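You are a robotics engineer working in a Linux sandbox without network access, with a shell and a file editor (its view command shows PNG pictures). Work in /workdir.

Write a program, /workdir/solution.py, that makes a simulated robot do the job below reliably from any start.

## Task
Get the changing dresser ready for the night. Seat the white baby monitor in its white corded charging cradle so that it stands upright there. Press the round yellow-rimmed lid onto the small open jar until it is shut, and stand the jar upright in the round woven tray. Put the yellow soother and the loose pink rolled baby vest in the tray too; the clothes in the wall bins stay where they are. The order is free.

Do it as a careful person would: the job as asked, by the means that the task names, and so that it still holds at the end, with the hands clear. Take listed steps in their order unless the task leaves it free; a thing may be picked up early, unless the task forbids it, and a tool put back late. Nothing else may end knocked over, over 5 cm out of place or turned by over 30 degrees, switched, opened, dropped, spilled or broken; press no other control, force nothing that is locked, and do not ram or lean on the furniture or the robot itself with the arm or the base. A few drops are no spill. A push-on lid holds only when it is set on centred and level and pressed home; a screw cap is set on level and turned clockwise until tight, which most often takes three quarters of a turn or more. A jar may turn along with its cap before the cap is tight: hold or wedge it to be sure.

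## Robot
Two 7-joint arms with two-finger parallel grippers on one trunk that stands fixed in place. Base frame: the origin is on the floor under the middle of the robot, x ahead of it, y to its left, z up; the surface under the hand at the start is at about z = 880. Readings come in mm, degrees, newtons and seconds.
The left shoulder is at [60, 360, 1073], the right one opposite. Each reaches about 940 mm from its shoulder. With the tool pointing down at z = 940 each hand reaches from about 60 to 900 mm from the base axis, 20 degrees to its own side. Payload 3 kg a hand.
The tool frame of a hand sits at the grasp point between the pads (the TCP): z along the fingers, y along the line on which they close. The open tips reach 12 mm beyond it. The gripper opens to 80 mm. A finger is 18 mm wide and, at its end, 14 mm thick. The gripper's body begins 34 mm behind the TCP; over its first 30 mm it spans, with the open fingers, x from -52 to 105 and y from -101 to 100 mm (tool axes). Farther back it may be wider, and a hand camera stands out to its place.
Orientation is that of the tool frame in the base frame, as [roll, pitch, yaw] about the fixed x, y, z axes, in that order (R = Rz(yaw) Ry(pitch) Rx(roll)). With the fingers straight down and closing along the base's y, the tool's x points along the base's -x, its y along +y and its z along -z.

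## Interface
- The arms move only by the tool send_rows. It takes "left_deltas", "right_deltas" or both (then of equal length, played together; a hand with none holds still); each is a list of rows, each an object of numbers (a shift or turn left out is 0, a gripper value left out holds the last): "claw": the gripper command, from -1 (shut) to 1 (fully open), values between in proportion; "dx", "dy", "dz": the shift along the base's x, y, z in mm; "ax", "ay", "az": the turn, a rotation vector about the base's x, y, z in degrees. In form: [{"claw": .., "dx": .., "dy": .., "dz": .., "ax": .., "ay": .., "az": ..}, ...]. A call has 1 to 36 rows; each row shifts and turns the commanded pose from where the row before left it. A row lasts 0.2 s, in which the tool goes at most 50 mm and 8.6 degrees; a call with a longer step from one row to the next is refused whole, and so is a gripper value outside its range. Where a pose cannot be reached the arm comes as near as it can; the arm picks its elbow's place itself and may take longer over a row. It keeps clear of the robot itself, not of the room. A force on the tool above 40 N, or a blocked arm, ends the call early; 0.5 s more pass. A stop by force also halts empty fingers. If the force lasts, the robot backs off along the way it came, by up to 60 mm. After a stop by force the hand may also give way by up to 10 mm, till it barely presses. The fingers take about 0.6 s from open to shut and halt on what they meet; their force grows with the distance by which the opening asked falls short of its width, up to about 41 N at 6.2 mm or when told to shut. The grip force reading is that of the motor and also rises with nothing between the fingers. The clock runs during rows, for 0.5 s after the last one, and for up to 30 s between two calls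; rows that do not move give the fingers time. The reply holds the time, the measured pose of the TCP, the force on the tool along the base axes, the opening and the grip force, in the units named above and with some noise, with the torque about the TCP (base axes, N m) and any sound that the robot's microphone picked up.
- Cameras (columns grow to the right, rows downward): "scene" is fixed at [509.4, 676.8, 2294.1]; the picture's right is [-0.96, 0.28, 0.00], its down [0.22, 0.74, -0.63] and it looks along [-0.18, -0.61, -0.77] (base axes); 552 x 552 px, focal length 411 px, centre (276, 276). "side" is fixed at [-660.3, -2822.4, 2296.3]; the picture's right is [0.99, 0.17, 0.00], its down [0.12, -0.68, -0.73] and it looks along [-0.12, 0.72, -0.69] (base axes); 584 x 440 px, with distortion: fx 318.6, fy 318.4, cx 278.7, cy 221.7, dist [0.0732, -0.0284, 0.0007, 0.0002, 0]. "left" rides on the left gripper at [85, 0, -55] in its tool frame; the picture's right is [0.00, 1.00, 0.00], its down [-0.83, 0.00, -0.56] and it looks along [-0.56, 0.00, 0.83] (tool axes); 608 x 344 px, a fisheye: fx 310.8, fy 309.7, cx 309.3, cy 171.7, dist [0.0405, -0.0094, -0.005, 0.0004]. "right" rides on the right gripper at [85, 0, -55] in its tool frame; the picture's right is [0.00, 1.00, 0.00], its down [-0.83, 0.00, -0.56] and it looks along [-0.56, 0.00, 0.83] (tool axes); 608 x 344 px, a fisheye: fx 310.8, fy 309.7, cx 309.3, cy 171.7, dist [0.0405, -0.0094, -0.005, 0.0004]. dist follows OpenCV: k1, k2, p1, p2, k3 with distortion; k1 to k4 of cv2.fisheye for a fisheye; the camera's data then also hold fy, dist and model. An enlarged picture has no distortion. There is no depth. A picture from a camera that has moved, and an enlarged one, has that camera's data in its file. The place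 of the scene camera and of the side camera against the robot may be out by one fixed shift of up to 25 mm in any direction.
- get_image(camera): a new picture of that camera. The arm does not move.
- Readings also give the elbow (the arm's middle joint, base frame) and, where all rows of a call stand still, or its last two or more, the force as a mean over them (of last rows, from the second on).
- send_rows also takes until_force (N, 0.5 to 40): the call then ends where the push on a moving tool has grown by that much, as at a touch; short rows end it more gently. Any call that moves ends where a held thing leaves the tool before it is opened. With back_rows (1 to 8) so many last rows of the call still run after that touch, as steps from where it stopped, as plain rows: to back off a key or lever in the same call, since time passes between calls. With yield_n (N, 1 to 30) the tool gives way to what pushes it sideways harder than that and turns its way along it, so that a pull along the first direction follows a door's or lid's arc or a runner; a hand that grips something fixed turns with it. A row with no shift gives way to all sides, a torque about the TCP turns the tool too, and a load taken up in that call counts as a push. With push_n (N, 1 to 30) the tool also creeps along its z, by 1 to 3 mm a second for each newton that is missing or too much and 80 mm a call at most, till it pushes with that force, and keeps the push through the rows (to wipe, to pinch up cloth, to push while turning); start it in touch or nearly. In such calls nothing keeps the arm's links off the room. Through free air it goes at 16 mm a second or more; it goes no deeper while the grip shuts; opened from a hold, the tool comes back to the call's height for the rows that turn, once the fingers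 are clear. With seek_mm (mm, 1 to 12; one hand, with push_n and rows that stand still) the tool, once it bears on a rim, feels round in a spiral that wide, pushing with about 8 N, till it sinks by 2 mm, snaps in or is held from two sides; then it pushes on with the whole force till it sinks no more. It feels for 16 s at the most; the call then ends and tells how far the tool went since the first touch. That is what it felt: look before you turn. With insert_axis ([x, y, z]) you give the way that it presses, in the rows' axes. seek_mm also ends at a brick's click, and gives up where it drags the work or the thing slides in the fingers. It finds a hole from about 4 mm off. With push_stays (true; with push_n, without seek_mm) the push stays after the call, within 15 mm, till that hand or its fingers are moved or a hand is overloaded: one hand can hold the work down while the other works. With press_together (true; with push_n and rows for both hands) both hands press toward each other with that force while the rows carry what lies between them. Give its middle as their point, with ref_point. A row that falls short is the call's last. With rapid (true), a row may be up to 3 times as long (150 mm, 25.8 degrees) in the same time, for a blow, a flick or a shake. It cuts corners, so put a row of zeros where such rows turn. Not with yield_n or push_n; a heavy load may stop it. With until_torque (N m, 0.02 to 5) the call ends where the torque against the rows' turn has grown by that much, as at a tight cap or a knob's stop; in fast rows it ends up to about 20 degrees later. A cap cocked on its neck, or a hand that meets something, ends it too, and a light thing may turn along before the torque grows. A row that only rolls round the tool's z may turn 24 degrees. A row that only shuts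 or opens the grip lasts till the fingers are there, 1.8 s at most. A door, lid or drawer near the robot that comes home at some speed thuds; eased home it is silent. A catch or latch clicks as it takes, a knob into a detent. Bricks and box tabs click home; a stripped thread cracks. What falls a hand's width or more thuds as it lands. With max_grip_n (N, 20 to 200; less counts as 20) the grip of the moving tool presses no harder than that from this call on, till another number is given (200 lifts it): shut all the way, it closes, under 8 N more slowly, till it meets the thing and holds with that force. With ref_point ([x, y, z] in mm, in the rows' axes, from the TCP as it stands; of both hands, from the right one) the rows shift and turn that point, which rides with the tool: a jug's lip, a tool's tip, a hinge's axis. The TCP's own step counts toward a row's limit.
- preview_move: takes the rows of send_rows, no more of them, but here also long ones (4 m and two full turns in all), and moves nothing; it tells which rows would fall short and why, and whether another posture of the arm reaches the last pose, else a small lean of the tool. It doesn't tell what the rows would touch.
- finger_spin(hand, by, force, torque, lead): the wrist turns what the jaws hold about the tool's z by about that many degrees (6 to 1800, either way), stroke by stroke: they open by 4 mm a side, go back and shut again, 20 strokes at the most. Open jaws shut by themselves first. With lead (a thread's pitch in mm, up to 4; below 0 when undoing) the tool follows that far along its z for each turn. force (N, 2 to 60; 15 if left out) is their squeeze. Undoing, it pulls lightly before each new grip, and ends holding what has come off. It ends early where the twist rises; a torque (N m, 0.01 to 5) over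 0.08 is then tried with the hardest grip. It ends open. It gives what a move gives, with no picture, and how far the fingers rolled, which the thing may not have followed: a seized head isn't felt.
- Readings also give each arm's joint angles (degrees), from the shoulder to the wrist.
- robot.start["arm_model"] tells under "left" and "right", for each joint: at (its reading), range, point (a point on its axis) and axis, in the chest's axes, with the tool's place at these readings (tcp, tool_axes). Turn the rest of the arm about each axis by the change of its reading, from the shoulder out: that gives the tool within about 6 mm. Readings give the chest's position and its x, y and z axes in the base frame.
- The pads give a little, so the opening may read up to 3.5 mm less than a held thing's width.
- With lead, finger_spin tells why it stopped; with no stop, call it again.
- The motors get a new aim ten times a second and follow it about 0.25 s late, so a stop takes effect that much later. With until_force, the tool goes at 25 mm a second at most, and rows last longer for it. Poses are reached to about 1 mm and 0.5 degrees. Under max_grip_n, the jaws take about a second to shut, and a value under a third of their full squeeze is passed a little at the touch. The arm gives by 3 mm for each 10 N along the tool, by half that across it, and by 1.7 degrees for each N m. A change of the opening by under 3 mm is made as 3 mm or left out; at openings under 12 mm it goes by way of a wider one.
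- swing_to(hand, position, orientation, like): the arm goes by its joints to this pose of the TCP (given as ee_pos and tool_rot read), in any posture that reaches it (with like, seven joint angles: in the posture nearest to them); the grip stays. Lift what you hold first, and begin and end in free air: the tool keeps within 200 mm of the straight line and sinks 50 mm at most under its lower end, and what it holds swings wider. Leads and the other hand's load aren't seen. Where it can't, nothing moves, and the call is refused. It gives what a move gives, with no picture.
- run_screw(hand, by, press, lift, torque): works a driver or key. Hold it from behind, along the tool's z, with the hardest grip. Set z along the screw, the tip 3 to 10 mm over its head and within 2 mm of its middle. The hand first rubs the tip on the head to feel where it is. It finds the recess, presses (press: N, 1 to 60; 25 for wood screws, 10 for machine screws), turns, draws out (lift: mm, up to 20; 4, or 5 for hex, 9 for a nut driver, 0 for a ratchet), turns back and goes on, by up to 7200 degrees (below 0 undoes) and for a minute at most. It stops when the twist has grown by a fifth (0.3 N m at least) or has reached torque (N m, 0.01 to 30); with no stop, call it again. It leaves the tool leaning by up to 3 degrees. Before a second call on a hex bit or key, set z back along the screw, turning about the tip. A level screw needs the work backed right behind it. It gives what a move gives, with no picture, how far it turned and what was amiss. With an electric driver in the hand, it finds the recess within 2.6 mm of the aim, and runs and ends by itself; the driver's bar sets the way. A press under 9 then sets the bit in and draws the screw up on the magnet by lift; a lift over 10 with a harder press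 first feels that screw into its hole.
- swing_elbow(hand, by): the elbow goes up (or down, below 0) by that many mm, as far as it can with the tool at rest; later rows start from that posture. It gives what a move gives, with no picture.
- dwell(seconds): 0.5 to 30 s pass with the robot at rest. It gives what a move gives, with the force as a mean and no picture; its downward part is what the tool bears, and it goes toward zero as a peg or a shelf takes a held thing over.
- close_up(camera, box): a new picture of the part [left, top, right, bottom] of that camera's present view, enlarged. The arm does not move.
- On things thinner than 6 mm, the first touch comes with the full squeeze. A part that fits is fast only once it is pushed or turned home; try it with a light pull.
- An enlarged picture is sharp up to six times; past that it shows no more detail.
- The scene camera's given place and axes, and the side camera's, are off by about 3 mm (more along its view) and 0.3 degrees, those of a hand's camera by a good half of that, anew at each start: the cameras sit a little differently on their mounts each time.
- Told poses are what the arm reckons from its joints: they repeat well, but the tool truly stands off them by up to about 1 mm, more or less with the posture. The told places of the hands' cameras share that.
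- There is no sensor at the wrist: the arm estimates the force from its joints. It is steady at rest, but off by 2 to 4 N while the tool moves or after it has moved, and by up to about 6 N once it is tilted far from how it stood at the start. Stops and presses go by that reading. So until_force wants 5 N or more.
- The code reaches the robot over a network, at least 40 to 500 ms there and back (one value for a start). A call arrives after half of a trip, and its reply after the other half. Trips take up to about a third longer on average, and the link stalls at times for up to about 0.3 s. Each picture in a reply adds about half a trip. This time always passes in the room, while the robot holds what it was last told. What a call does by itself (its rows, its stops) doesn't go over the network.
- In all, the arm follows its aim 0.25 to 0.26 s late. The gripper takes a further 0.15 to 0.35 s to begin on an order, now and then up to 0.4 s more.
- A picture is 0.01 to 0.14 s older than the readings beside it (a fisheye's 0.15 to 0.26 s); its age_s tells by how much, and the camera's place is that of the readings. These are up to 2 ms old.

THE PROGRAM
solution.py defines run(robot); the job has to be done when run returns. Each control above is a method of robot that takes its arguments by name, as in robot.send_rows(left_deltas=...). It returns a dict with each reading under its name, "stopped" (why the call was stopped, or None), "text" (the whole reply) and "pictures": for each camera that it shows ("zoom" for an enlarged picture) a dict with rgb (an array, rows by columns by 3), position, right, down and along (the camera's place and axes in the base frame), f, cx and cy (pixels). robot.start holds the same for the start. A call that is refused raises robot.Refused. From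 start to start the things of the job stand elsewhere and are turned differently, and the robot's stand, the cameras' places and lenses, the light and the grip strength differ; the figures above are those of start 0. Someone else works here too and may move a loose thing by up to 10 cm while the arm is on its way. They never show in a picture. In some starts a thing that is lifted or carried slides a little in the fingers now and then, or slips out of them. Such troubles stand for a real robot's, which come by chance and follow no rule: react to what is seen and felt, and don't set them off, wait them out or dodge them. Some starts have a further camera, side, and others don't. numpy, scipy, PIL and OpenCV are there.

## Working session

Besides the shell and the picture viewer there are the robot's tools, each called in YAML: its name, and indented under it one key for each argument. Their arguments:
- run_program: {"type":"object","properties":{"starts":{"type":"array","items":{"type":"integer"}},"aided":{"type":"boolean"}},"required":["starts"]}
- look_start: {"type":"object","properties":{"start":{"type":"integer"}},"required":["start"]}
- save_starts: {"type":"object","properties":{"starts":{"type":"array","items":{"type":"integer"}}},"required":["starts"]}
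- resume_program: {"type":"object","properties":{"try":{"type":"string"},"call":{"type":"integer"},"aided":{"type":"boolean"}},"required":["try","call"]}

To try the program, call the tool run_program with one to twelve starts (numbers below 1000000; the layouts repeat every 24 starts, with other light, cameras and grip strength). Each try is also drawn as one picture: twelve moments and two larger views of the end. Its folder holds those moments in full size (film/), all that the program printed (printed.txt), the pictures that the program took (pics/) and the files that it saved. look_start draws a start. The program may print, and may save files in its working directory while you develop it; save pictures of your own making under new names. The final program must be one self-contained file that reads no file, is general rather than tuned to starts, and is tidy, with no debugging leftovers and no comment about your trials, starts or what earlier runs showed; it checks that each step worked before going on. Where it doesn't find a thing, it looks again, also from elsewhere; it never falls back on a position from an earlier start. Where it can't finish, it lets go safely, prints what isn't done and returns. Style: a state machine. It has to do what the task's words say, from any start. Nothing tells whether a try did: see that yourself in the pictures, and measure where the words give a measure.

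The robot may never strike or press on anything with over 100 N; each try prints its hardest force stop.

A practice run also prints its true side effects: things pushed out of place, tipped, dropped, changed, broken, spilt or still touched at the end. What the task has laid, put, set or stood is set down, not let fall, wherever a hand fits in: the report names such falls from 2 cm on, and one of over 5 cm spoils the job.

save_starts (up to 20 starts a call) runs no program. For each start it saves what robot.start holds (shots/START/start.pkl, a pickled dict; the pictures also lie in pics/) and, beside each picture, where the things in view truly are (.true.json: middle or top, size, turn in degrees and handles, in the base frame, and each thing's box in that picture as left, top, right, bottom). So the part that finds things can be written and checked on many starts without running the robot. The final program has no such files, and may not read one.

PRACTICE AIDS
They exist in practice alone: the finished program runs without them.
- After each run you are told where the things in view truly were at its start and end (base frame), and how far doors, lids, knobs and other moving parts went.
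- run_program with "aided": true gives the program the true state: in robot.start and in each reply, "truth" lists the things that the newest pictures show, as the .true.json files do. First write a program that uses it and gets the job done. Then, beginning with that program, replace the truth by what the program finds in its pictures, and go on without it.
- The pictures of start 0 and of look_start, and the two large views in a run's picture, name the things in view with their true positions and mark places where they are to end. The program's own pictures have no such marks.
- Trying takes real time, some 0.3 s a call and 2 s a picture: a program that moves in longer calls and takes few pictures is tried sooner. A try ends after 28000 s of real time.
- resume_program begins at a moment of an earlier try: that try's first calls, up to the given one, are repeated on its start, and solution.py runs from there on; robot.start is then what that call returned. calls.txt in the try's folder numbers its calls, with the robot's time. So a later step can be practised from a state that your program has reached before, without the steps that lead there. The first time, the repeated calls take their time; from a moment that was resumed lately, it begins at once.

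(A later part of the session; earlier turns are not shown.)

```bash
cd /workdir; cat src/h_job.py
```

```text
# ---------------------------------------------------------------------------- the state machine

class State(Enum):
    SURVEY = auto()
    CHOOSE = auto()
    APPROACH = auto()
    GRASP = auto()
    HAND_OVER = auto()
    CARRY = auto()
    SET_DOWN = auto()
    PRESS = auto()
    RELEASE = auto()
    RECOVER = auto()
    FINISH = auto()
    DONE = auto()


# Where the hands look from, as (hand, stance in the cradle's frame); the first two see it all as a rule.
VIEWS = [(0, (-370, -30, 340, 0, -8)), (1, (-370, -430, 340, 0, -8)),
         (1, (-240, -380, 290, 0, -12)), (1, (-290, -560, 280, -40, -10)), (1, (-290, -260, 280, 60, -10)),
         (0, (-330, -20, 300, 0, 12)), (0, (-240, -90, 290, 0, -12)), (0, (-290, 40, 280, -70, -10)),
         (0, (-400, -160, 240, 20, 0))]
BETWEEN_HANDS = (500, 0)
# Stances of the left hand: in free air with the upper arm about upright, and pointing at the right hand.
IN_FRONT = (330, -50, 1200, -20, 0)
FACING = (400, 70, 1180, -90, 90)
MOST_TRIES = 7
MOST_SLIDE = 14.0       # a thing that has slid farther in the fingers is put down and gripped anew
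BASES = {"monitor": "cradle", "lid": "jar"}     # all else goes in the tray
TO_DO = {"monitor": "the monitor isn't seated in its cradle", "lid": "the lid isn't on the jar",
         "vest": "the vest isn't in the tray", "soother": "the soother isn't in the tray",
         "shut jar": "the shut jar isn't standing in the tray"}


def first(moves):
    return next(filter(None, moves), None)


class Job:
    """Each state is a method that does its step, checks it and names the next state."""

    def __init__(self, robot):
        self.robot = robot
        self.hands = [Hand(robot, side) for side in HANDS]
        self.scene = Scene()
        self.planner = Planner(self.scene, self.hands)
        self.hand = self.hands[0]
        self.move = None
        self.place = None
        self.tries = Counter()

    def run(self):
        for hand in self.hands:
            self.look(hand, self.robot.start["pictures"].get(hand.side))
        state = State.SURVEY
        while state is not State.DONE:
            try:
                state = getattr(self, state.name.lower())()
            except (Setback, self.robot.Refused) as setback:
                print(f"{state.name}: {setback}")
                self.tries["setbacks"] += 1
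                state = State.RECOVER if self.tries["setbacks"] < 5 * MOST_TRIES else State.FINISH

    # What all states share

    def look(self, hand, data=None):
        """Take a picture and bring the scene, and the pose of what the hand holds, up to date."""
        picture, covered = hand.picture(data)
        name = hand.load.name if hand.load else None
        if name:
            squeezing = hand.pose @ np.diag([1, min((hand.opening + 2.5) / hand.load.width, 1), 1, 1])
            pose = self.scene.track_held(picture, covered, name, squeezing, hand.load.pose)
            hand.load = hand.load._replace(pose=pose)
            pose = self.scene.poses[name] = hand.pose @ pose
            covered |= picture.mask_of([apply(pose, part.points) for part in KINDS[name].parts], grow=4)
        self.scene.observe(picture, covered, name)

    def sees(self, hand, name):
        self.scene.unseen.add(name)
        self.look(hand)
        return name not in self.scene.unseen

    def give_up_grip(self, reason):
        self.hand.failures.append(self.move.pick)
        raise Setback(reason)

    def travel(self, hand, stance, opening=None):
        way = self.planner.route(hand, stance)
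        if way is None:
            raise Setback("there is no clear way")
        hand.move(*way, opening=opening)
        hand.settle(stance, 3)

    def park(self, hand):
        if not hand.parked:
            self.travel(hand, hand.own(PARKING), OPEN)
            hand.parked = True

    def use(self, hand):
        for other in self.hands:
            if other is not hand:
                self.park(other)
        self.hand = hand

    def view(self, index, local):
        hand, stance = self.hands[index], np.array(local, float)
        if self.scene.room is None:
            stance[:3] = min(stance[0] + 720, 400), stance[1] + 200, stance[2] + TABLE
        else:
            stance[:3] = apply(self.scene.room, stance[:3])
            stance[3] += heading(self.scene.room)
        self.use(hand)
        self.travel(hand, stance, OPEN)
        overview = (index, local) in VIEWS[:2]
        if overview:
            hand.wood_hues = WOOD_HUES
        self.look(hand)
        if overview:
            if hand.wound_up:
                self.travel(hand, hand.own(IN_FRONT))
            hand.ease()

    def let_go(self, hand):
        """Lower what the hand may still hold till it touches, open, and draw back."""
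        load = hand.load
        if load:
            self.scene.lost.add(load.name)
        if load and hand.holds():
            hand.move(raised(hand.stance, TABLE - 2 * LIFT - hand.underside), step=2.5, touch=7)
        hand.open(max(hand.opening, opening_for(self.move.grip.width)) if self.move else OPEN)
        if hand.stance[2] < TABLE + 150:
            hand.move(backed(hand.stance, HOVER / 2), step=10)

    def is_loose(self):
        """Whether the load has slid far in the fingers, or isn't seen where it should be."""
        load = self.hand.load
        slide = np.linalg.norm(inverse(load.pose)[:3, 3] - self.move.grip.point)
        return slide > MOST_SLIDE or load.name in self.scene.unseen and self.tries[load.name] < 4

    def lid_went_home(self):
        return self.hand.load is not None and self.hand.load.name == "lid" and self.hand.snapped

    def landmarks(self, goal):
        """Points that a plan to carry rests on: of the load in the hand, and of what is to bear it."""
        points = apply(self.hand.load.pose, KINDS[self.hand.load.name].skin)
        return np.vstack([points, self.scene.middle(goal.support or "tray")]) if goal.spots[0][2] > TABLE else points

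    def is_done(self, name):
        scene = self.scene
        if name == "lid":
            return "shut jar" in scene.names
        base = BASES.get(name, "tray")
        if name not in scene.names or {name, base} & scene.lost or scene.has_fallen(name):
            return False
        x, y, _ = scene.local(base, scene.middle(name))
        return abs(x - SEAT[0]) < 18 and abs(y) < 18 if name == "monitor" else np.hypot(x, y) < TRAY_INNER - 22

    def pending(self):
        """What is still to do, in order: the monitor first, unless it would then be in the way."""
        names = [name for name in TO_DO if not self.is_done(name)]
        loose = set(self.scene.names) - self.scene.lost - {"cradle", "tray", "monitor"}
        if "cradle" in self.scene.poses and any(np.hypot(*self.scene.local("cradle", self.scene.middle(name))[:2]) < 200
                                                for name in loose):
            names.sort(key=lambda name: name == "monitor")
        return names

    def goal_of(self, name, scene, turn=0):
        if name == "monitor":
            cradle = scene.poses["cradle"]
            return Goal([apply(cradle, SEAT)], [0], {heading(cradle) + turn: 0}, "cradle", turn)
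        if name == "lid":
            return Goal([scene.poses["jar"][:3, 3] + LID_HOME * UP], [0], None, "jar")
        spots = np.vstack([lathe([(radius, TRAY_FLOOR)], sides=sides) for radius, sides in ((0, 1), (40, 8), (78, 16))])
        keep_front_for_jar = name != "shut jar" and not self.is_done("shut jar")
        costs = 2 * keep_front_for_jar * ramp(np.linalg.norm(spots[:, :2] + 78 * scene.room[:2, 0], axis=1), 100, 60)
        return Goal(spots + scene.poses["tray"][:3, 3], costs)

    def free_spots(self, name, near=BETWEEN_HANDS, most_turn=180):
        """Goals on the open top of the dresser, the roomy and near ones first."""
        spots = apply(self.scene.room, list(itertools.product(range(-350, -130, 50), range(-420, 41, 55), [0])))
        crowding = ramp(self.scene.clearance(spots[:, None] + 20 * UP, without=(name,)), 100, 40)
        costs = np.linalg.norm(spots[:, :2] - near, axis=1) / 250 + 2 * crowding
        turns = {heading(self.scene.room) + turn: abs(turn) / 60 for turn in range(-most_turn, most_turn + 1, 15)}
        return [Goal([spots[i]], [0], turns if name == "monitor" else None) for i in np.argsort(costs)
                if self.scene.floor_at(name, spots[i]) == TABLE and crowding[i] < 1]

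    def staged(self, mover, name):
        """A move that puts `mover` somewhere from where the job on `name` can be done."""
        picks = self.planner.picks(mover)
        moves = filter(None, (self.planner.move(mover, goal, picks) for goal in self.free_spots(mover, most_turn=90)))
        for move in sorted(itertools.islice(moves, 6), key=lambda move: move.cost):
            later = self.planner.after(move)
            if later.move(name, self.goal_of(name, later.scene)):
                return move
        return None

    def righting(self, name):
        """A move that stands a fallen thing up on the open top, or lays it there so that the next one can."""
        picks, goals = self.planner.picks(name), self.free_spots(name)
        if name == "lid":
            return first(self.planner.move(name, goal._replace(lying=True), picks) for goal in goals)
        layings = (self.planner.move(name, goal._replace(headings={yaw: 0}, lying=True), picks)
                   for goal in goals[:8] for yaw in range(0, 360, 45))
        return (first(self.planner.move(name, goal, picks) for goal in goals)
                or first(move for move in layings if move and self.planner.after(move).move(
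                    name, move.goal._replace(headings=None, lying=False))))

    # The states

    def survey(self):
        """Look over the dresser, from further places too while something is missing."""
        views = sorted(VIEWS[:2], key=lambda view: self.hands[view[0]] is not self.hand) + VIEWS[2:]
        for index, local in views:
            try:
                self.view(index, local)
            except Setback as setback:
                print(f"SURVEY: {setback}")
                continue
            if not self.scene.lost | self.scene.unseen:
                break
        self.scene.lost |= self.scene.unseen
        return State.CHOOSE

    def choose(self):
        """Pick the next move: stand up what has fallen, go straight to a goal, or by way of a free spot."""
        if not self.pending():
            return State.FINISH
        known = [name for name in self.scene.names if name not in self.scene.lost and self.scene.room is not None]
        fallen = [name for name in known if self.scene.has_fallen(name)]
        names = [name for name in self.pending() if self.tries[name] < MOST_TRIES
                 and {name, BASES.get(name, "tray")} <= set(known) - set(fallen)]
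        righting = (self.righting(name) for name in fallen if self.tries[name] < MOST_TRIES)
        direct = (self.planner.move(name, self.goal_of(name, self.scene)) for name in names)
        staged = (self.staged(mover, name) for name in names for mover in (["jar", "lid"] if name == "lid" else [name]))
        turned_round = (self.planner.move(name, self.goal_of(name, self.scene, 180))
                        for name in names if name == "monitor")
        self.move = first(itertools.chain(righting, direct, staged, turned_round))
        if self.move is None:
            self.tries["surveys"] += 1
            return State.SURVEY if self.tries["surveys"] < 3 else State.FINISH
        self.tries[self.move.name] += 1
        self.tries["put backs"] = 0
        self.place = self.move.place
        return State.APPROACH

    def approach(self):
        """Go in to the thing in short steps, and follow it as each picture shows it."""
        name, hand, stance = self.move.name, self.move.hand, self.move.pick
        relative = inverse(self.scene.poses[name]) @ tool_pose(stance)
        self.use(hand)
        try:
            self.travel(hand, backed(stance, HOVER), opening_for(self.move.grip.width))
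        except Setback as setback:
            self.give_up_grip(setback)
        for distance in (HOVER / 2, 0, None):
            if not self.sees(hand, name) and distance is not None:
                self.scene.lost.add(name)
                self.give_up_grip(f"the {name} isn't where it was")
            before, stance = stance, stance_of(self.scene.poses[name] @ relative, stance[3])
            if np.abs(stance - before).max() > 12:
                raise Setback(f"the {name} has moved")
            if distance is not None and not hand.move(backed(stance, distance), step=5, touch=8):
                self.give_up_grip(f"the fingers met something on the way to the {name}")
        hand.settle(stance, 2)
        return State.GRASP

    def grasp(self):
        """Grip, lift a little, and see how the thing sits in the fingers."""
        name, hand, width = self.move.name, self.hand, self.move.grip.width
        pose = self.scene.poses[name]
        hand.shut(KINDS[name].squeeze)
        if not width - 3 * KINDS[name].rough ** 2 < hand.opening < width + 5:
            self.give_up_grip(f"the fingers closed to {hand.opening:.0f} mm on the {name}")
        load = load_of(name, pose, hand.stance, width, self.move.goal.lying)
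        centring = self.move.grip.point @ load.pose[1, :3] + load.pose[1, 3]
        hand.load = load._replace(pose=shifted(load.pose, (0, -centring, 0)))
        hand.move(raised(hand.stance, LIFT), step=10)
        self.look(hand)
        return State.HAND_OVER if name == "lid" and self.scene.has_fallen(name) else State.CARRY

    def hand_over(self):
        """Hold the upturned lid out to the other hand, which takes it by its top, crosswise."""
        giver, taker = sorted(self.hands, key=lambda hand: hand is not self.hand)
        for hand in (giver, taker):
            self.travel(hand, hand.own(FACING))
        gap = apply(giver.pose @ giver.load.pose, LID_GRIP.point) - taker.pose[:3, 3]
        start, quarter = taker.pose[:3, 3], np.array([0, 90 * np.sign(taker.joints[6] * taker.outward), 0])
        taker.glide(gap / 2, quarter)
        try:
            taker.glide(gap / 2)
            taker.shut(KINDS["lid"].squeeze)
            if abs(taker.opening - LID_GRIP.width) < 4:
                giver.open(OPEN)
                taker.load = load_of("lid", np.eye(4), (*LID_GRIP.point, 0, 0), LID_GRIP.width)
                self.hand, self.move = taker, self.move._replace(hand=taker, grip=LID_GRIP)
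            else:
                taker.open(OPEN)
        finally:
            taker.glide(start - taker.pose[:3, 3])
            taker.glide(turn=-quarter)
        self.use(self.hand)
        self.travel(self.hand, self.hand.own(IN_FRONT))
        return State.RECOVER

    def carry(self):
        """Bring the load over its place, low and leg by leg, and plan anew where a look shows a change."""
        hand, name = self.hand, self.hand.load.name
        for _ in range(10):
            goal = self.move.goal
            if self.is_loose():
                if name in self.scene.unseen:
                    hand.failures.append(self.move.pick)
                if self.planner.can_put_down(hand):
                    self.let_go(hand)
                    return State.SURVEY
                if goal.support and name in self.scene.unseen:
                    raise Setback(f"the {name} isn't seen in the fingers as it was gripped")
            if hand.underside < TABLE + LIFT / 2:
                hand.move(raised(hand.stance, TABLE + LIFT - hand.underside), step=5)
                self.look(hand)
            if goal.spots[0][2] > TABLE:
                goal = self.goal_of(name, self.scene, goal.turn)
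            aside = np.linalg.norm((goal.spots - self.place[:3])[:, :2], axis=1)
            place = self.planner.place(hand, hand, hand.load, goal._replace(costs=goal.costs + aside / 150))
            if place is None or goal.support in self.scene.lost:
                raise Setback(f"the {name} can't be brought to its place")
            self.place, above = place.stance, raised(place.stance, 2 * LIFT if goal.support == "jar" else LIFT)
            if np.abs(above - hand.stance).max() < 4:
                return State.PRESS if goal.support == "jar" else State.SET_DOWN
            planned, way = self.landmarks(goal), self.planner.route(hand, above)
            if way is None:
                hand.failures.append(self.place)
                continue
            for stance in np.vstack(sampled([hand.stance] + way, KINDS[name].leg, 60)):
                hand.move(stance, step=20)
                self.look(hand)
                if np.abs(self.landmarks(goal) - planned).max() > 6 or goal.support in self.scene.lost:
                    break
        raise Setback(f"the {name} doesn't get over its place")

    def set_down(self):
        """Lower the load till it touches, and make sure that it is its place that it touches."""
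        hand, floor = self.hand, self.move.goal.spots[0][2]
        for force in (6, 9):
            if hand.move(raised(self.place, -2 * LIFT), step=2.5, touch=force) or hand.underside < floor + 9:
                return State.RELEASE
        self.look(hand)
        if hand.underside < floor + 9 or floor == TABLE:
            return State.RELEASE
        hand.move(raised(hand.stance, LIFT), step=10)
        hanging = shifted(hand.pose @ hand.load.pose, (floor + LIFT - hand.underside) * UP)
        hand.load = hand.load._replace(pose=inverse(hand.pose) @ hanging)
        raise Setback(f"the {hand.load.name} met something above its place")

    def press(self):
        """Set the lid on, feel for the middle if it stands on the rim, and press till it snaps home."""
        hand, rim = self.hand, self.scene.poses["jar"][2, 3] + LID_ON_RIM
        hand.snapped = False
        self.tries["presses"] += 1
        if hand.move(raised(self.place, 16), step=10, touch=8):
            hand.settle(raised(self.place, 16), 1)
        if not hand.move(raised(self.place, -6), step=1.5, touch=8):
            self.look(hand)
            if not hand.snapped and (hand.underside > rim or self.tries["presses"] % 2 == 0):
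                hand.send([{"dz": 0}] * 5, push_n=30, seek_mm=5)
            for force in (18, 26, 34):
                if not hand.snapped and (hand.underside < rim or self.tries["presses"] > 1):
                    hand.move(raised(hand.stance, -20), step=1.5, touch=force)
        if hand.snapped:
            return State.RELEASE
        hand.move(raised(hand.stance, LIFT), step=5)
        if self.tries["presses"] % 3 == 0:
            raise Setback("the lid doesn't go home")
        return State.CARRY

    def release(self):
        """Let go, draw back and see where the thing stands."""
        hand, load = self.hand, self.hand.load
        if self.lid_went_home():
            self.scene.join()
        else:
            self.scene.put(load.name, hand.pose @ load.pose, load.down)
        hand.open(opening_for(load.width))
        hand.move(backed(hand.stance, HOVER), step=15)
        self.look(hand)
        if not self.pending():
            self.scene.unseen |= set(self.scene.names) - {"cradle"}
        return State.SURVEY

    def recover(self):
        """Put down what is still held, or draw the open hand back and look."""
        hand = self.hand
        if self.lid_went_home():
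            return State.RELEASE
        self.tries["put backs"] += 1
        if hand.load and hand.holds() and self.tries["put backs"] < 4:
            near = hand.stance[:2] if self.is_loose() else BETWEEN_HANDS
            for goal in self.free_spots(hand.load.name, near)[self.tries["put backs"] - 1:]:
                if self.planner.place(hand, hand, hand.load, goal):
                    self.move = self.move._replace(goal=goal)
                    return State.CARRY
        self.let_go(hand)
        return State.SURVEY

    def finish(self):
        """Take the hands clear and tell what is left."""
        for hand in self.hands:
            try:
                if hand.load:
                    self.let_go(hand)
                self.park(hand)
            except (Setback, self.robot.Refused) as setback:
                print(f"FINISH: {setback}")
        for name in self.pending():
            print("Not done:", TO_DO[name])
        return State.DONE


def run(robot):
    Job(robot).run()
```

```bash
cd /workdir; cat src/a_head.py src/b_things.py src/f_hand.py
```

```text
"""Get the changing dresser ready for the night.

The hand cameras find the things by colour and fit their known shapes to the pictures.  A planner
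picks the hand, the grip and the way that keep clear of everything, and a state machine works
through the jobs, looking again before and after every step.  Units: mm, degrees, newtons.
"""
import copy
import itertools
from collections import Counter, namedtuple
from contextlib import suppress
from enum import Enum, auto
from functools import cached_property

import cv2
import numpy as np
from numpy.lib.stride_tricks import sliding_window_view
from scipy.spatial.transform import Rotation

TABLE = 880.0
HANDS = ("left", "right")
UP = np.array([0.0, 0.0, 1.0])


# ---------------------------------------------------------------------------------- geometry

def frame(position=(0, 0, 0), yaw=0.0, pitch=0.0, roll=0.0):
    pose = np.eye(4)
    pose[:3, :3] = Rotation.from_euler("xyz", [roll, pitch, yaw], degrees=True).as_matrix()
    pose[:3, 3] = position
    return pose


def apply(pose, points):
    """Points of a frame (or of a stack of frames) in the parent's axes."""
    points = np.asarray(points, float)
    shift = pose[..., :3, 3] if points.ndim == 1 else pose[..., None, :3, 3]
    return points @ np.swapaxes(pose[..., :3, :3], -1, -2) + shift


def inverse(pose):
    return np.linalg.inv(pose)


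def shifted(pose, by):
    return frame(by) @ pose


def turned(pose, rotation, about):
    """The pose turned by a rotation vector about a point."""
    turn = np.eye(4)
    turn[:3, :3] = Rotation.from_rotvec(rotation, degrees=True).as_matrix()
    turn[:3, 3] = about - turn[:3, :3] @ about
    return turn @ pose


def angle_between(a, b):
    return np.degrees(np.arccos(np.clip(a @ b / np.linalg.norm(a) / np.linalg.norm(b), -1, 1)))


def heading(pose):
    """Yaw of a frame, by its y axis or, where that is steep, by its x axis."""
    if abs(pose[2, 1]) > 0.8:
        return np.degrees(np.arctan2(pose[1, 0], pose[0, 0]))
    return np.degrees(np.arctan2(-pose[0, 1], pose[1, 1]))


def wrapped(angle):
    return (angle + 180) % 360 - 180


def lathe(profile, x=0.0, y=0.0, sides=48):
    """Vertices of a body of revolution from its (radius, height) pairs."""
    around = np.linspace(0, 2 * np.pi, sides, endpoint=False)
    return np.array([(x + r * np.cos(a), y + r * np.sin(a), z) for r, z in profile for a in around])


def block(low, high, radius=0.0):
    """Vertices of a box with rounded edges."""
    low, high = np.array(low, float), np.array(high, float)
    ways = np.array([w for w in itertools.product((0, 1, 2), repeat=3) if max(w) == 2], float)
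    ways /= np.linalg.norm(ways, axis=1, keepdims=True)
    corners = np.array(list(itertools.product((-1, 1), repeat=3)))[:, None]
    points = (low + high) / 2 + corners * ((high - low) / 2 - radius + radius * ways)
    return np.unique(points.reshape(-1, 3).round(3), axis=0)


def shell(low, high, spacing):
    """Points spread over the faces of a box."""
    axes = [np.linspace(a, b, int(np.ceil(abs(b - a) / spacing)) + 1) for a, b in zip(low, high)]
    grid = np.array(list(itertools.product(*axes)))
    return grid[((grid == low) | (grid == high)).any(axis=1)]


def tool_pose(stance):
    """Tool poses from stances (x, y, z, yaw, tilt): with tilt the fingers swing forward from down."""
    stance = np.asarray(stance, float)
    yaw, tilt = np.radians(stance[..., 3]), np.radians(stance[..., 4])
    ahead = np.stack([np.cos(yaw), np.sin(yaw), 0 * yaw], axis=-1)
    cos, sin = np.cos(tilt)[..., None], np.sin(tilt)[..., None]
    pose = np.zeros(stance.shape[:-1] + (4, 4))
    pose[..., :3, 0] = -cos * ahead - sin * UP
    pose[..., :3, 1] = np.cross(UP, ahead)
    pose[..., :3, 2] = sin * ahead - cos * UP
    pose[..., :3, 3] = stance[..., :3]
    pose[..., 3, 3] = 1
    return pose


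def stance_of(pose, near_yaw=0.0):
    tilt = np.degrees(np.arctan2(-pose[2, 0], -pose[2, 2]))
    return np.r_[pose[:3, 3], near_yaw + wrapped(heading(pose) - near_yaw), tilt]


def raised(stance, by):
    return stance + np.array([0, 0, by, 0, 0])


def sampled(stances, step, turn):
    """Stances along a chain of straight legs, at most `step` mm and `turn` degrees apart."""
    legs = []
    for start, end in zip(stances, stances[1:]):
        count = max(np.linalg.norm((end - start)[:3]) / step, np.linalg.norm((end - start)[3:]) / turn, 1)
        legs.append(np.linspace(start, end, int(np.ceil(count)) + 1)[1:])
    return legs


def backed(stance, by):
    """The stance drawn back along the fingers."""
    return stance - by * tool_pose(stance)[..., :3, 2] @ np.eye(3, 5)

# ------------------------------------------------------------------------- the things and the room

# A convex piece of a thing as a camera sees it; a patch has a colour but no outline to fit.
# It is in front where the direction to the camera, times `facing`, is more than `least`.
# Elsewhere it is hidden, unless `least` is below 0: then it stands out from behind.
Part = namedtuple("Part", "points colour patch facing least", defaults=(False, UP, -2.0))
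# A box to keep `pad` away from; `rounded` makes it a cylinder and `wall` a hollow one.
Solid = namedtuple("Solid", "low high pad rounded wall", defaults=(False, 0.0))
# A way to hold a thing, in its own frame: grasp point, width, and the hand's yaws and tilts.
Grip = namedtuple("Grip", "point width yaws tilts cost", defaults=(0.0,))
# Ways a thing comes to rest, as (pitch, roll, step of the yaws that look different).
Rest = namedtuple("Rest", "pitch roll step")

ANY_YAW = tuple(range(0, 360, 15))
TRAY_FLOOR = 6.0
TRAY_INNER = 135.0
SEAT = np.array([0.0, 0.0, 28.0])
LID_HOME = 43.0
LID_ON_RIM = 47.0


class Kind:
    """What a thing looks like, what room it takes and how it is held.  Its origin is under it."""

    def __init__(self, parts, solids, rests, grips=(), fallen_grips=(), squeeze=30, rough=1.2,
                 upright=False, soft=False, leg=130):
        self.parts, self.solids, self.rests = parts, solids, rests
        self.grips, self.fallen_grips, self.squeeze = grips, fallen_grips, squeeze
        self.rough = rough      # how far its outline may be off the model's
        self.upright, self.soft = upright, soft
        self.leg = leg          # how far it is carried from one look to the next
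        self.points = np.vstack([part.points for part in parts] + [np.zeros(3)])
        body = parts[0].points
        self.middle = (body.min(axis=0) + body.max(axis=0)) / 2
        self.round = rests[0].step == 360

    def resting(self, rest, x, y, yaw, floor):
        """The pose with the thing's middle over (x, y) and its lowest point on the floor."""
        pose = frame(yaw=yaw) @ frame(pitch=rest.pitch, roll=rest.roll)
        middle = apply(pose, self.middle)
        return shifted(pose, (x - middle[0], y - middle[1], floor - self.lowest(pose)))

    @cached_property
    def skin(self):
        """Points spread over the thing, to tell what it would touch."""
        points = []
        for solid in self.solids:
            (x, y, _), radius = np.add(solid.low, solid.high) / 2, (solid.high[0] - solid.low[0]) / 2
            rings = [(radius, z) for z in np.linspace(solid.low[2], solid.high[2], 3)]
            points.append(lathe(rings, x, y, 12) if solid.rounded else shell(solid.low, solid.high, 24))
        return np.vstack(points)

    def grips_at(self, pose):
        return self.grips if pose[2, 2] > 0.9 else [*self.grips, *self.fallen_grips]

    def parts_shown(self, pose, camera):
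        """The parts that a camera may see, from back to front."""
        behind, in_front = [], []
        for part in self.parts:
            sight = apply(inverse(pose), camera) - part.points.mean(axis=0)
            if sight @ part.facing > part.least * np.linalg.norm(sight):
                in_front.append(part)
            elif part.least < 0:
                behind.append(part)
        return behind + in_front

    def lowest(self, pose):
        return apply(pose, self.points)[:, 2].min()


def cylinder(radius, bottom, top, pad, x=0.0, y=0.0, wall=0.0):
    return Solid((x - radius, y - radius, bottom), (x + radius, y + radius, top), pad, True, wall)


def lid_parts(z):
    return [Part(lathe([(34.8, z), (34.8, z + 7.5), (33.0, z + 9.5)]), "yellow"),
            Part(lathe([(25.0, z + 8.0)]), "label", least=0.25)]


JAR_BODY = Part(lathe([(30.0, 0), (31.0, 2), (31.0, 44), (31.6, 45), (31.6, 49)]), "pale")
LID_GRIP = Grip((0, 0, 13.3), 71, ANY_YAW, (0,))
JAR_GRIP = Grip((0, 0, 30), 62, ANY_YAW, (0, 15, -15))
LYING_JAR_GRIP = Grip((0, 0, 24), 62, ANY_YAW, (90, -90))
KINDS = {
    "cradle": Kind(
        [Part(block((-50, -60, 4), (50, 60, 28), 7), "pale"),
         Part(block((36, -39, 24), (50, 39, 60), 4), "pale"),
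         Part(block((-51, -12, 11), (-50, 12, 19)), "green", True, (-1, 0, 0), 0.2)],
        [Solid((-50, -60, 0), (50, 60, 28), 4), Solid((36, -39, 28), (50, 39, 60), 3)],
        [Rest(0, 0, 20)]),
    "tray": Kind(
        [Part(lathe([(150, 0), (151, 24), (149, 48)]), "wicker")],
        [cylinder(153, 0, 48, 4, wall=153 - TRAY_INNER)],
        [Rest(0, 0, 360)], rough=4),
    "jar": Kind(
        [JAR_BODY, Part(lathe([(14, 42)], sides=12), "green", True, least=0.5)],
        [cylinder(32, 0, 49, 6)],
        [Rest(0, 0, 360), Rest(90, 0, 30)],
        [JAR_GRIP, Grip((0, 0, 38), 63, ANY_YAW, (30,), 1.0)],
        [Grip((0, 0, 38), 63, ANY_YAW, (45, -45)), LYING_JAR_GRIP], upright=True),
    "lid": Kind(
        lid_parts(0),
        [cylinder(36, 0, 10, 4)],
        [Rest(0, 0, 360), Rest(180, 0, 360)],
        [LID_GRIP], [Grip((0, 0, -3.8), 71, ANY_YAW, (180,))], squeeze=35, upright=True),
    "shut jar": Kind(
        [JAR_BODY] + lid_parts(LID_HOME),
        [cylinder(32, 0, 43, 6), cylinder(36, 43, 53, 6)],
        [Rest(0, 0, 360), Rest(84, 0, 30)],
        [JAR_GRIP, Grip((0, 0, 47), 71, ANY_YAW, (30,), 1.5)],
        [Grip((0, 0, 47), 71, ANY_YAW, (42, -42)), LYING_JAR_GRIP], upright=True),
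    "monitor": Kind(
        [Part(block((-17, -33, 0), (17, 33, 112), 10), "pale"),
         Part(lathe([(4.7, 112), (4.7, 142)], y=-19.5, sides=12), "blue", least=-0.1),
         Part(block((-17.4, -22, 65.5), (-17.2, 22, 93.5)), "screen", False, (-1, 0, 0), 0.35)],
        [Solid((-17, -33, 0), (17, 33, 106), 10), cylinder(5, 106, 142, 10, y=-19.5)],
        [Rest(0, 0, 30), Rest(90, 0, 30), Rest(-90, 0, 30), Rest(0, 90, 30), Rest(0, -90, 30)],
        [Grip((0, 8, 96), 34, (-90,), (30, 22, 40)), Grip((0, 8, 96), 34, (90,), (-30, -22, -40), 0.8),
         Grip((0, 0, 97), 66, (0,), (45,), 2.0), Grip((0, 0, 97), 66, (180,), (45,), 2.0)],
        [Grip((0, -15, 85), 34, (-90,), (-55,)),
         Grip((0, 0, 56), 66, (0, 180), (90, -90)), Grip((0, 0, 56), 34, (90, -90), (90, -90))],
        squeeze=35, upright=True, leg=50),
    "soother": Kind(
        [Part(block((-18, -25, 0), (18, 25, 3.6), 1.5), "yellow"),
         Part(lathe([(4.5, 4), (4.5, 16)], sides=12), "teat", True, least=0),
         Part(lathe([(4.5, 15), (7.5, 19), (8, 23), (7, 27), (3.5, 31)], sides=12), "teat", True, least=0)],
        [Solid((-18, -25, 0), (18, 25, 4), 4), cylinder(7.5, 4, 28, 7)],
        [Rest(0, 0, 30), Rest(113, 0, 30)],
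        [Grip((0, 0, 21), 16, ANY_YAW, (0, 15, 30, -15))],
        [Grip((-7, 0, 24), 16, (0,), (100, 113)), Grip((-7, 0, 24), 16, (180,), (-100, -113))], squeeze=20),
    "vest": Kind(
        [Part(block((-34, -24, 0), (34, 24, 45), 17), "pink")],
        [Solid((-33, -23, 0), (33, 23, 45), 4)],
        [Rest(0, 0, 30)],
        [Grip((0, 0, 24), 48, (0, 180), (0, 15, 30, -15))], squeeze=20, rough=2.5, soft=True),
}

TRAY_WALL = [apply(frame(yaw=yaw), block((TRAY_INNER, -30, 0), (151, 30, 48))) for yaw in range(0, 360, 22)]

# The furniture in the cradle's frame: x to the wall, y to the left, z up from the dresser's top.
TOP_LOW, TOP_HIGH = np.array([-420.0, -790.0]), np.array([135.0, 145.0])
FURNITURE = [
    Solid((140, -2000, -880), (400, 2000, 1600), 15),       # wall
    Solid((125, 45, 70), (140, 135, 168), 8),               # socket
    Solid((95, 62, 0), (140, 118, 148), 8),                 # plug and cord
    Solid((-3, -960, 260), (140, -28, 410), 15),            # wall bins
    Solid((-20, 5, 405), (140, 40, 485), 15),               # shelf bracket
    Solid((-65, -1180, 480), (140, 115, 800), 20),          # shelf with its toys
    Solid((-220, -1300, 800), (140, 300, 1600), 20),        # wall cupboards
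    Solid((-380, -1200, 0), (-130, -795, 60), 15),          # nappies and wipes
    Solid((-130, -1200, 0), (140, -880, 160), 15),          # wipes warmer
    Solid((-360, 520, 50), (140, 1500, 1100), 20),          # hanging clothes
]



# ---------------------------------------------------------------------------------- the hands

OPEN = 80.0
# What a hand holds: its pose in the tool frame, its axis that is to point down, and its width.
Load = namedtuple("Load", "name pose down width")


class Setback(Exception):
    """A step didn't go as it should."""


def row_of(change):
    return dict(zip(("dx", "dy", "dz", "ax", "ay", "az"), change.round(3).tolist()))


def claw_for(opening):
    return min(2 * opening / OPEN - 1, 1.0)


class Hand:
    """One arm with its gripper and camera."""

    def __init__(self, robot, side):
        self.robot, self.side, self.reading = robot, side, robot.start
        chest = frame(robot.start["chest position"])
        chest[:3, :3] = np.array(robot.start["chest axes"]).T
        self.arm = Arm(robot.start["arm_model"][side], chest)
        self.outward = 1 if side == "left" else -1
        self.yaw = 0.0
        self.wood_hues = WOOD_HUES
        self.camera_error = None
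        self.load = None
        self.parked = False
        self.snapped = False
        self.failures = []

    def read(self, name):
        return np.array(self.reading[f"{self.side}_{name}"], float)

    @property
    def pose(self):
        return frame(self.read("ee_pos"), *self.read("tool_rot")[::-1])

    @property
    def stance(self):
        return stance_of(self.pose, self.yaw)

    @property
    def joints(self):
        return self.read("joint angles")

    @property
    def wound_up(self):
        return abs(self.joints[2]) > 90

    @property
    def opening(self):
        return float(self.read("gripper_width"))

    @property
    def underside(self):
        """The height of the load's lowest point."""
        return KINDS[self.load.name].lowest(self.pose @ self.load.pose)

    def own(self, stance):
        """A stance of the left hand, mirrored for the right one."""
        return stance * np.array([1, self.outward, 1, self.outward, 1])

    def send(self, rows, **options):
        self.reading = self.robot.send_rows(**{f"{self.side}_deltas": rows}, **options)
        self.snapped |= "snap" in self.reading["text"]
        return self.reading["stopped"]

    def rows(self, stances, step, turn):
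        """The rows that lead through the stances, with a halt at each, and the yaw after each row."""
        pose, rows = self.pose, []
        for leg in sampled([self.stance] + list(stances), step, turn):
            for stance in np.vstack([leg, leg[-1]]):
                goal = tool_pose(stance)
                spin = Rotation.from_matrix(goal[:3, :3] @ pose[:3, :3].T).as_rotvec(degrees=True)
                count = int(np.linalg.norm(spin) / (turn + 1)) + 1
                rows += [(row_of(np.r_[goal[:3, 3] - pose[:3, 3], spin] / count), stance[3])] * count
                pose = goal
        return rows + rows[-1:]

    def can_follow(self, stances):
        rows = [row for row, _ in self.rows(stances, 150, 30)]
        return "fall short" not in self.robot.preview_move(**{f"{self.side}_deltas": rows[:36]})["text"]

    def move(self, *stances, step=45.0, touch=None, opening=None):
        """Go straight through the stances.  True if all the way, False after a touch of `touch` N."""
        self.parked = False
        rows = self.rows(stances, step, 7.5 if self.load is None else 6.0)
        if opening is not None:
            rows[0][0]["claw"] = claw_for(opening)
        for first in range(0, len(rows), 36):
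            batch, yaws = zip(*rows[first:first + 36])
            stopped = self.send(list(batch), **({"until_force": touch} if touch else {}))
            self.yaw = min(yaws, key=lambda yaw: abs(wrapped(yaw - heading(self.pose))))
            if self.load and not self.holds():
                raise Setback(f"the {self.load.name} slipped from the fingers")
            if stopped and touch:
                return False
            if stopped:
                raise Setback(stopped)
        return True

    def glide(self, shift=(0, 0, 0), turn=(0, 0, 0)):
        """Shift and turn the tool in the base's axes, to where no stance leads."""
        stopped = self.send([row_of(np.r_[shift, turn] / 20)] * 20 + [row_of(np.zeros(6))] * 2)
        if stopped:
            raise Setback(stopped)

    def settle(self, stance, within):
        """Make up for what the last move left over."""
        for _ in range(3):
            if np.linalg.norm((self.stance - stance)[:3]) < within:
                return
            self.move(stance)
        if np.linalg.norm((self.stance - stance)[:3]) > 4:
            raise Setback("the hand doesn't get where it should")

    def ease(self):
        """Bring the elbow back up, in free air, so that the shoulder doesn't wind up from move to move."""
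        with suppress(self.robot.Refused):
            if self.wound_up:
                self.reading = self.robot.swing_to(hand=self.side, position=self.read("ee_pos").tolist(),
                                                   orientation=self.read("tool_rot").tolist(),
                                                   like=self.arm.rest.tolist())
            if abs(self.joints[2]) > 20 and not self.wound_up:
                self.reading = self.robot.swing_elbow(hand=self.side, by=200)

    def holds(self):
        return self.opening > 0.5 * self.load.width and self.read("finger_force") > 4

    def shut(self, force):
        self.send([{"claw": -1}], max_grip_n=force)
        for _ in range(5):
            before = self.opening
            self.send([{"claw": -1}] * 2)
            if abs(self.opening - before) < 0.5:
                break

    def open(self, opening):
        self.load = None
        for _ in range(3):
            self.send([{"claw": claw_for(opening)}] * 2)
            if abs(self.opening - opening) < 3.5:
                break

    def picture(self, data=None):
        """A picture from where the camera truly sits, and the mask of the fingers in it."""
        data = data or self.robot.get_image(camera=self.side)["pictures"][self.side]
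        picture = Picture(data, self.wood_hues)
        if self.wood_hues is WOOD_HUES:
            self.wood_hues = [picture.wood]
        if self.camera_error is None and self.opening > OPEN - 2:
            self.calibrate(picture)
        if self.camera_error is not None:
            picture.position = picture.position - self.pose[:3, :3] @ self.camera_error
        fingers = [apply(self.pose, block(np.minimum(a, b), np.maximum(a, b))) for a, b in finger_boxes(self.opening)]
        return picture, picture.mask_of(fingers, grow=2)

    def calibrate(self, picture):
        """The finger pads seem shifted by as much as the camera sits off its told place."""
        clear = np.zeros(picture.rgb.shape[:2], np.uint8)
        sighting = fit(picture, pads(self.opening), self.pose, Blind(clear, clear), 10 * np.eye(3, 6))
        if sighting.score > 0.55:
            self.camera_error = (inverse(self.pose) @ sighting.pose)[:3, 3]
```

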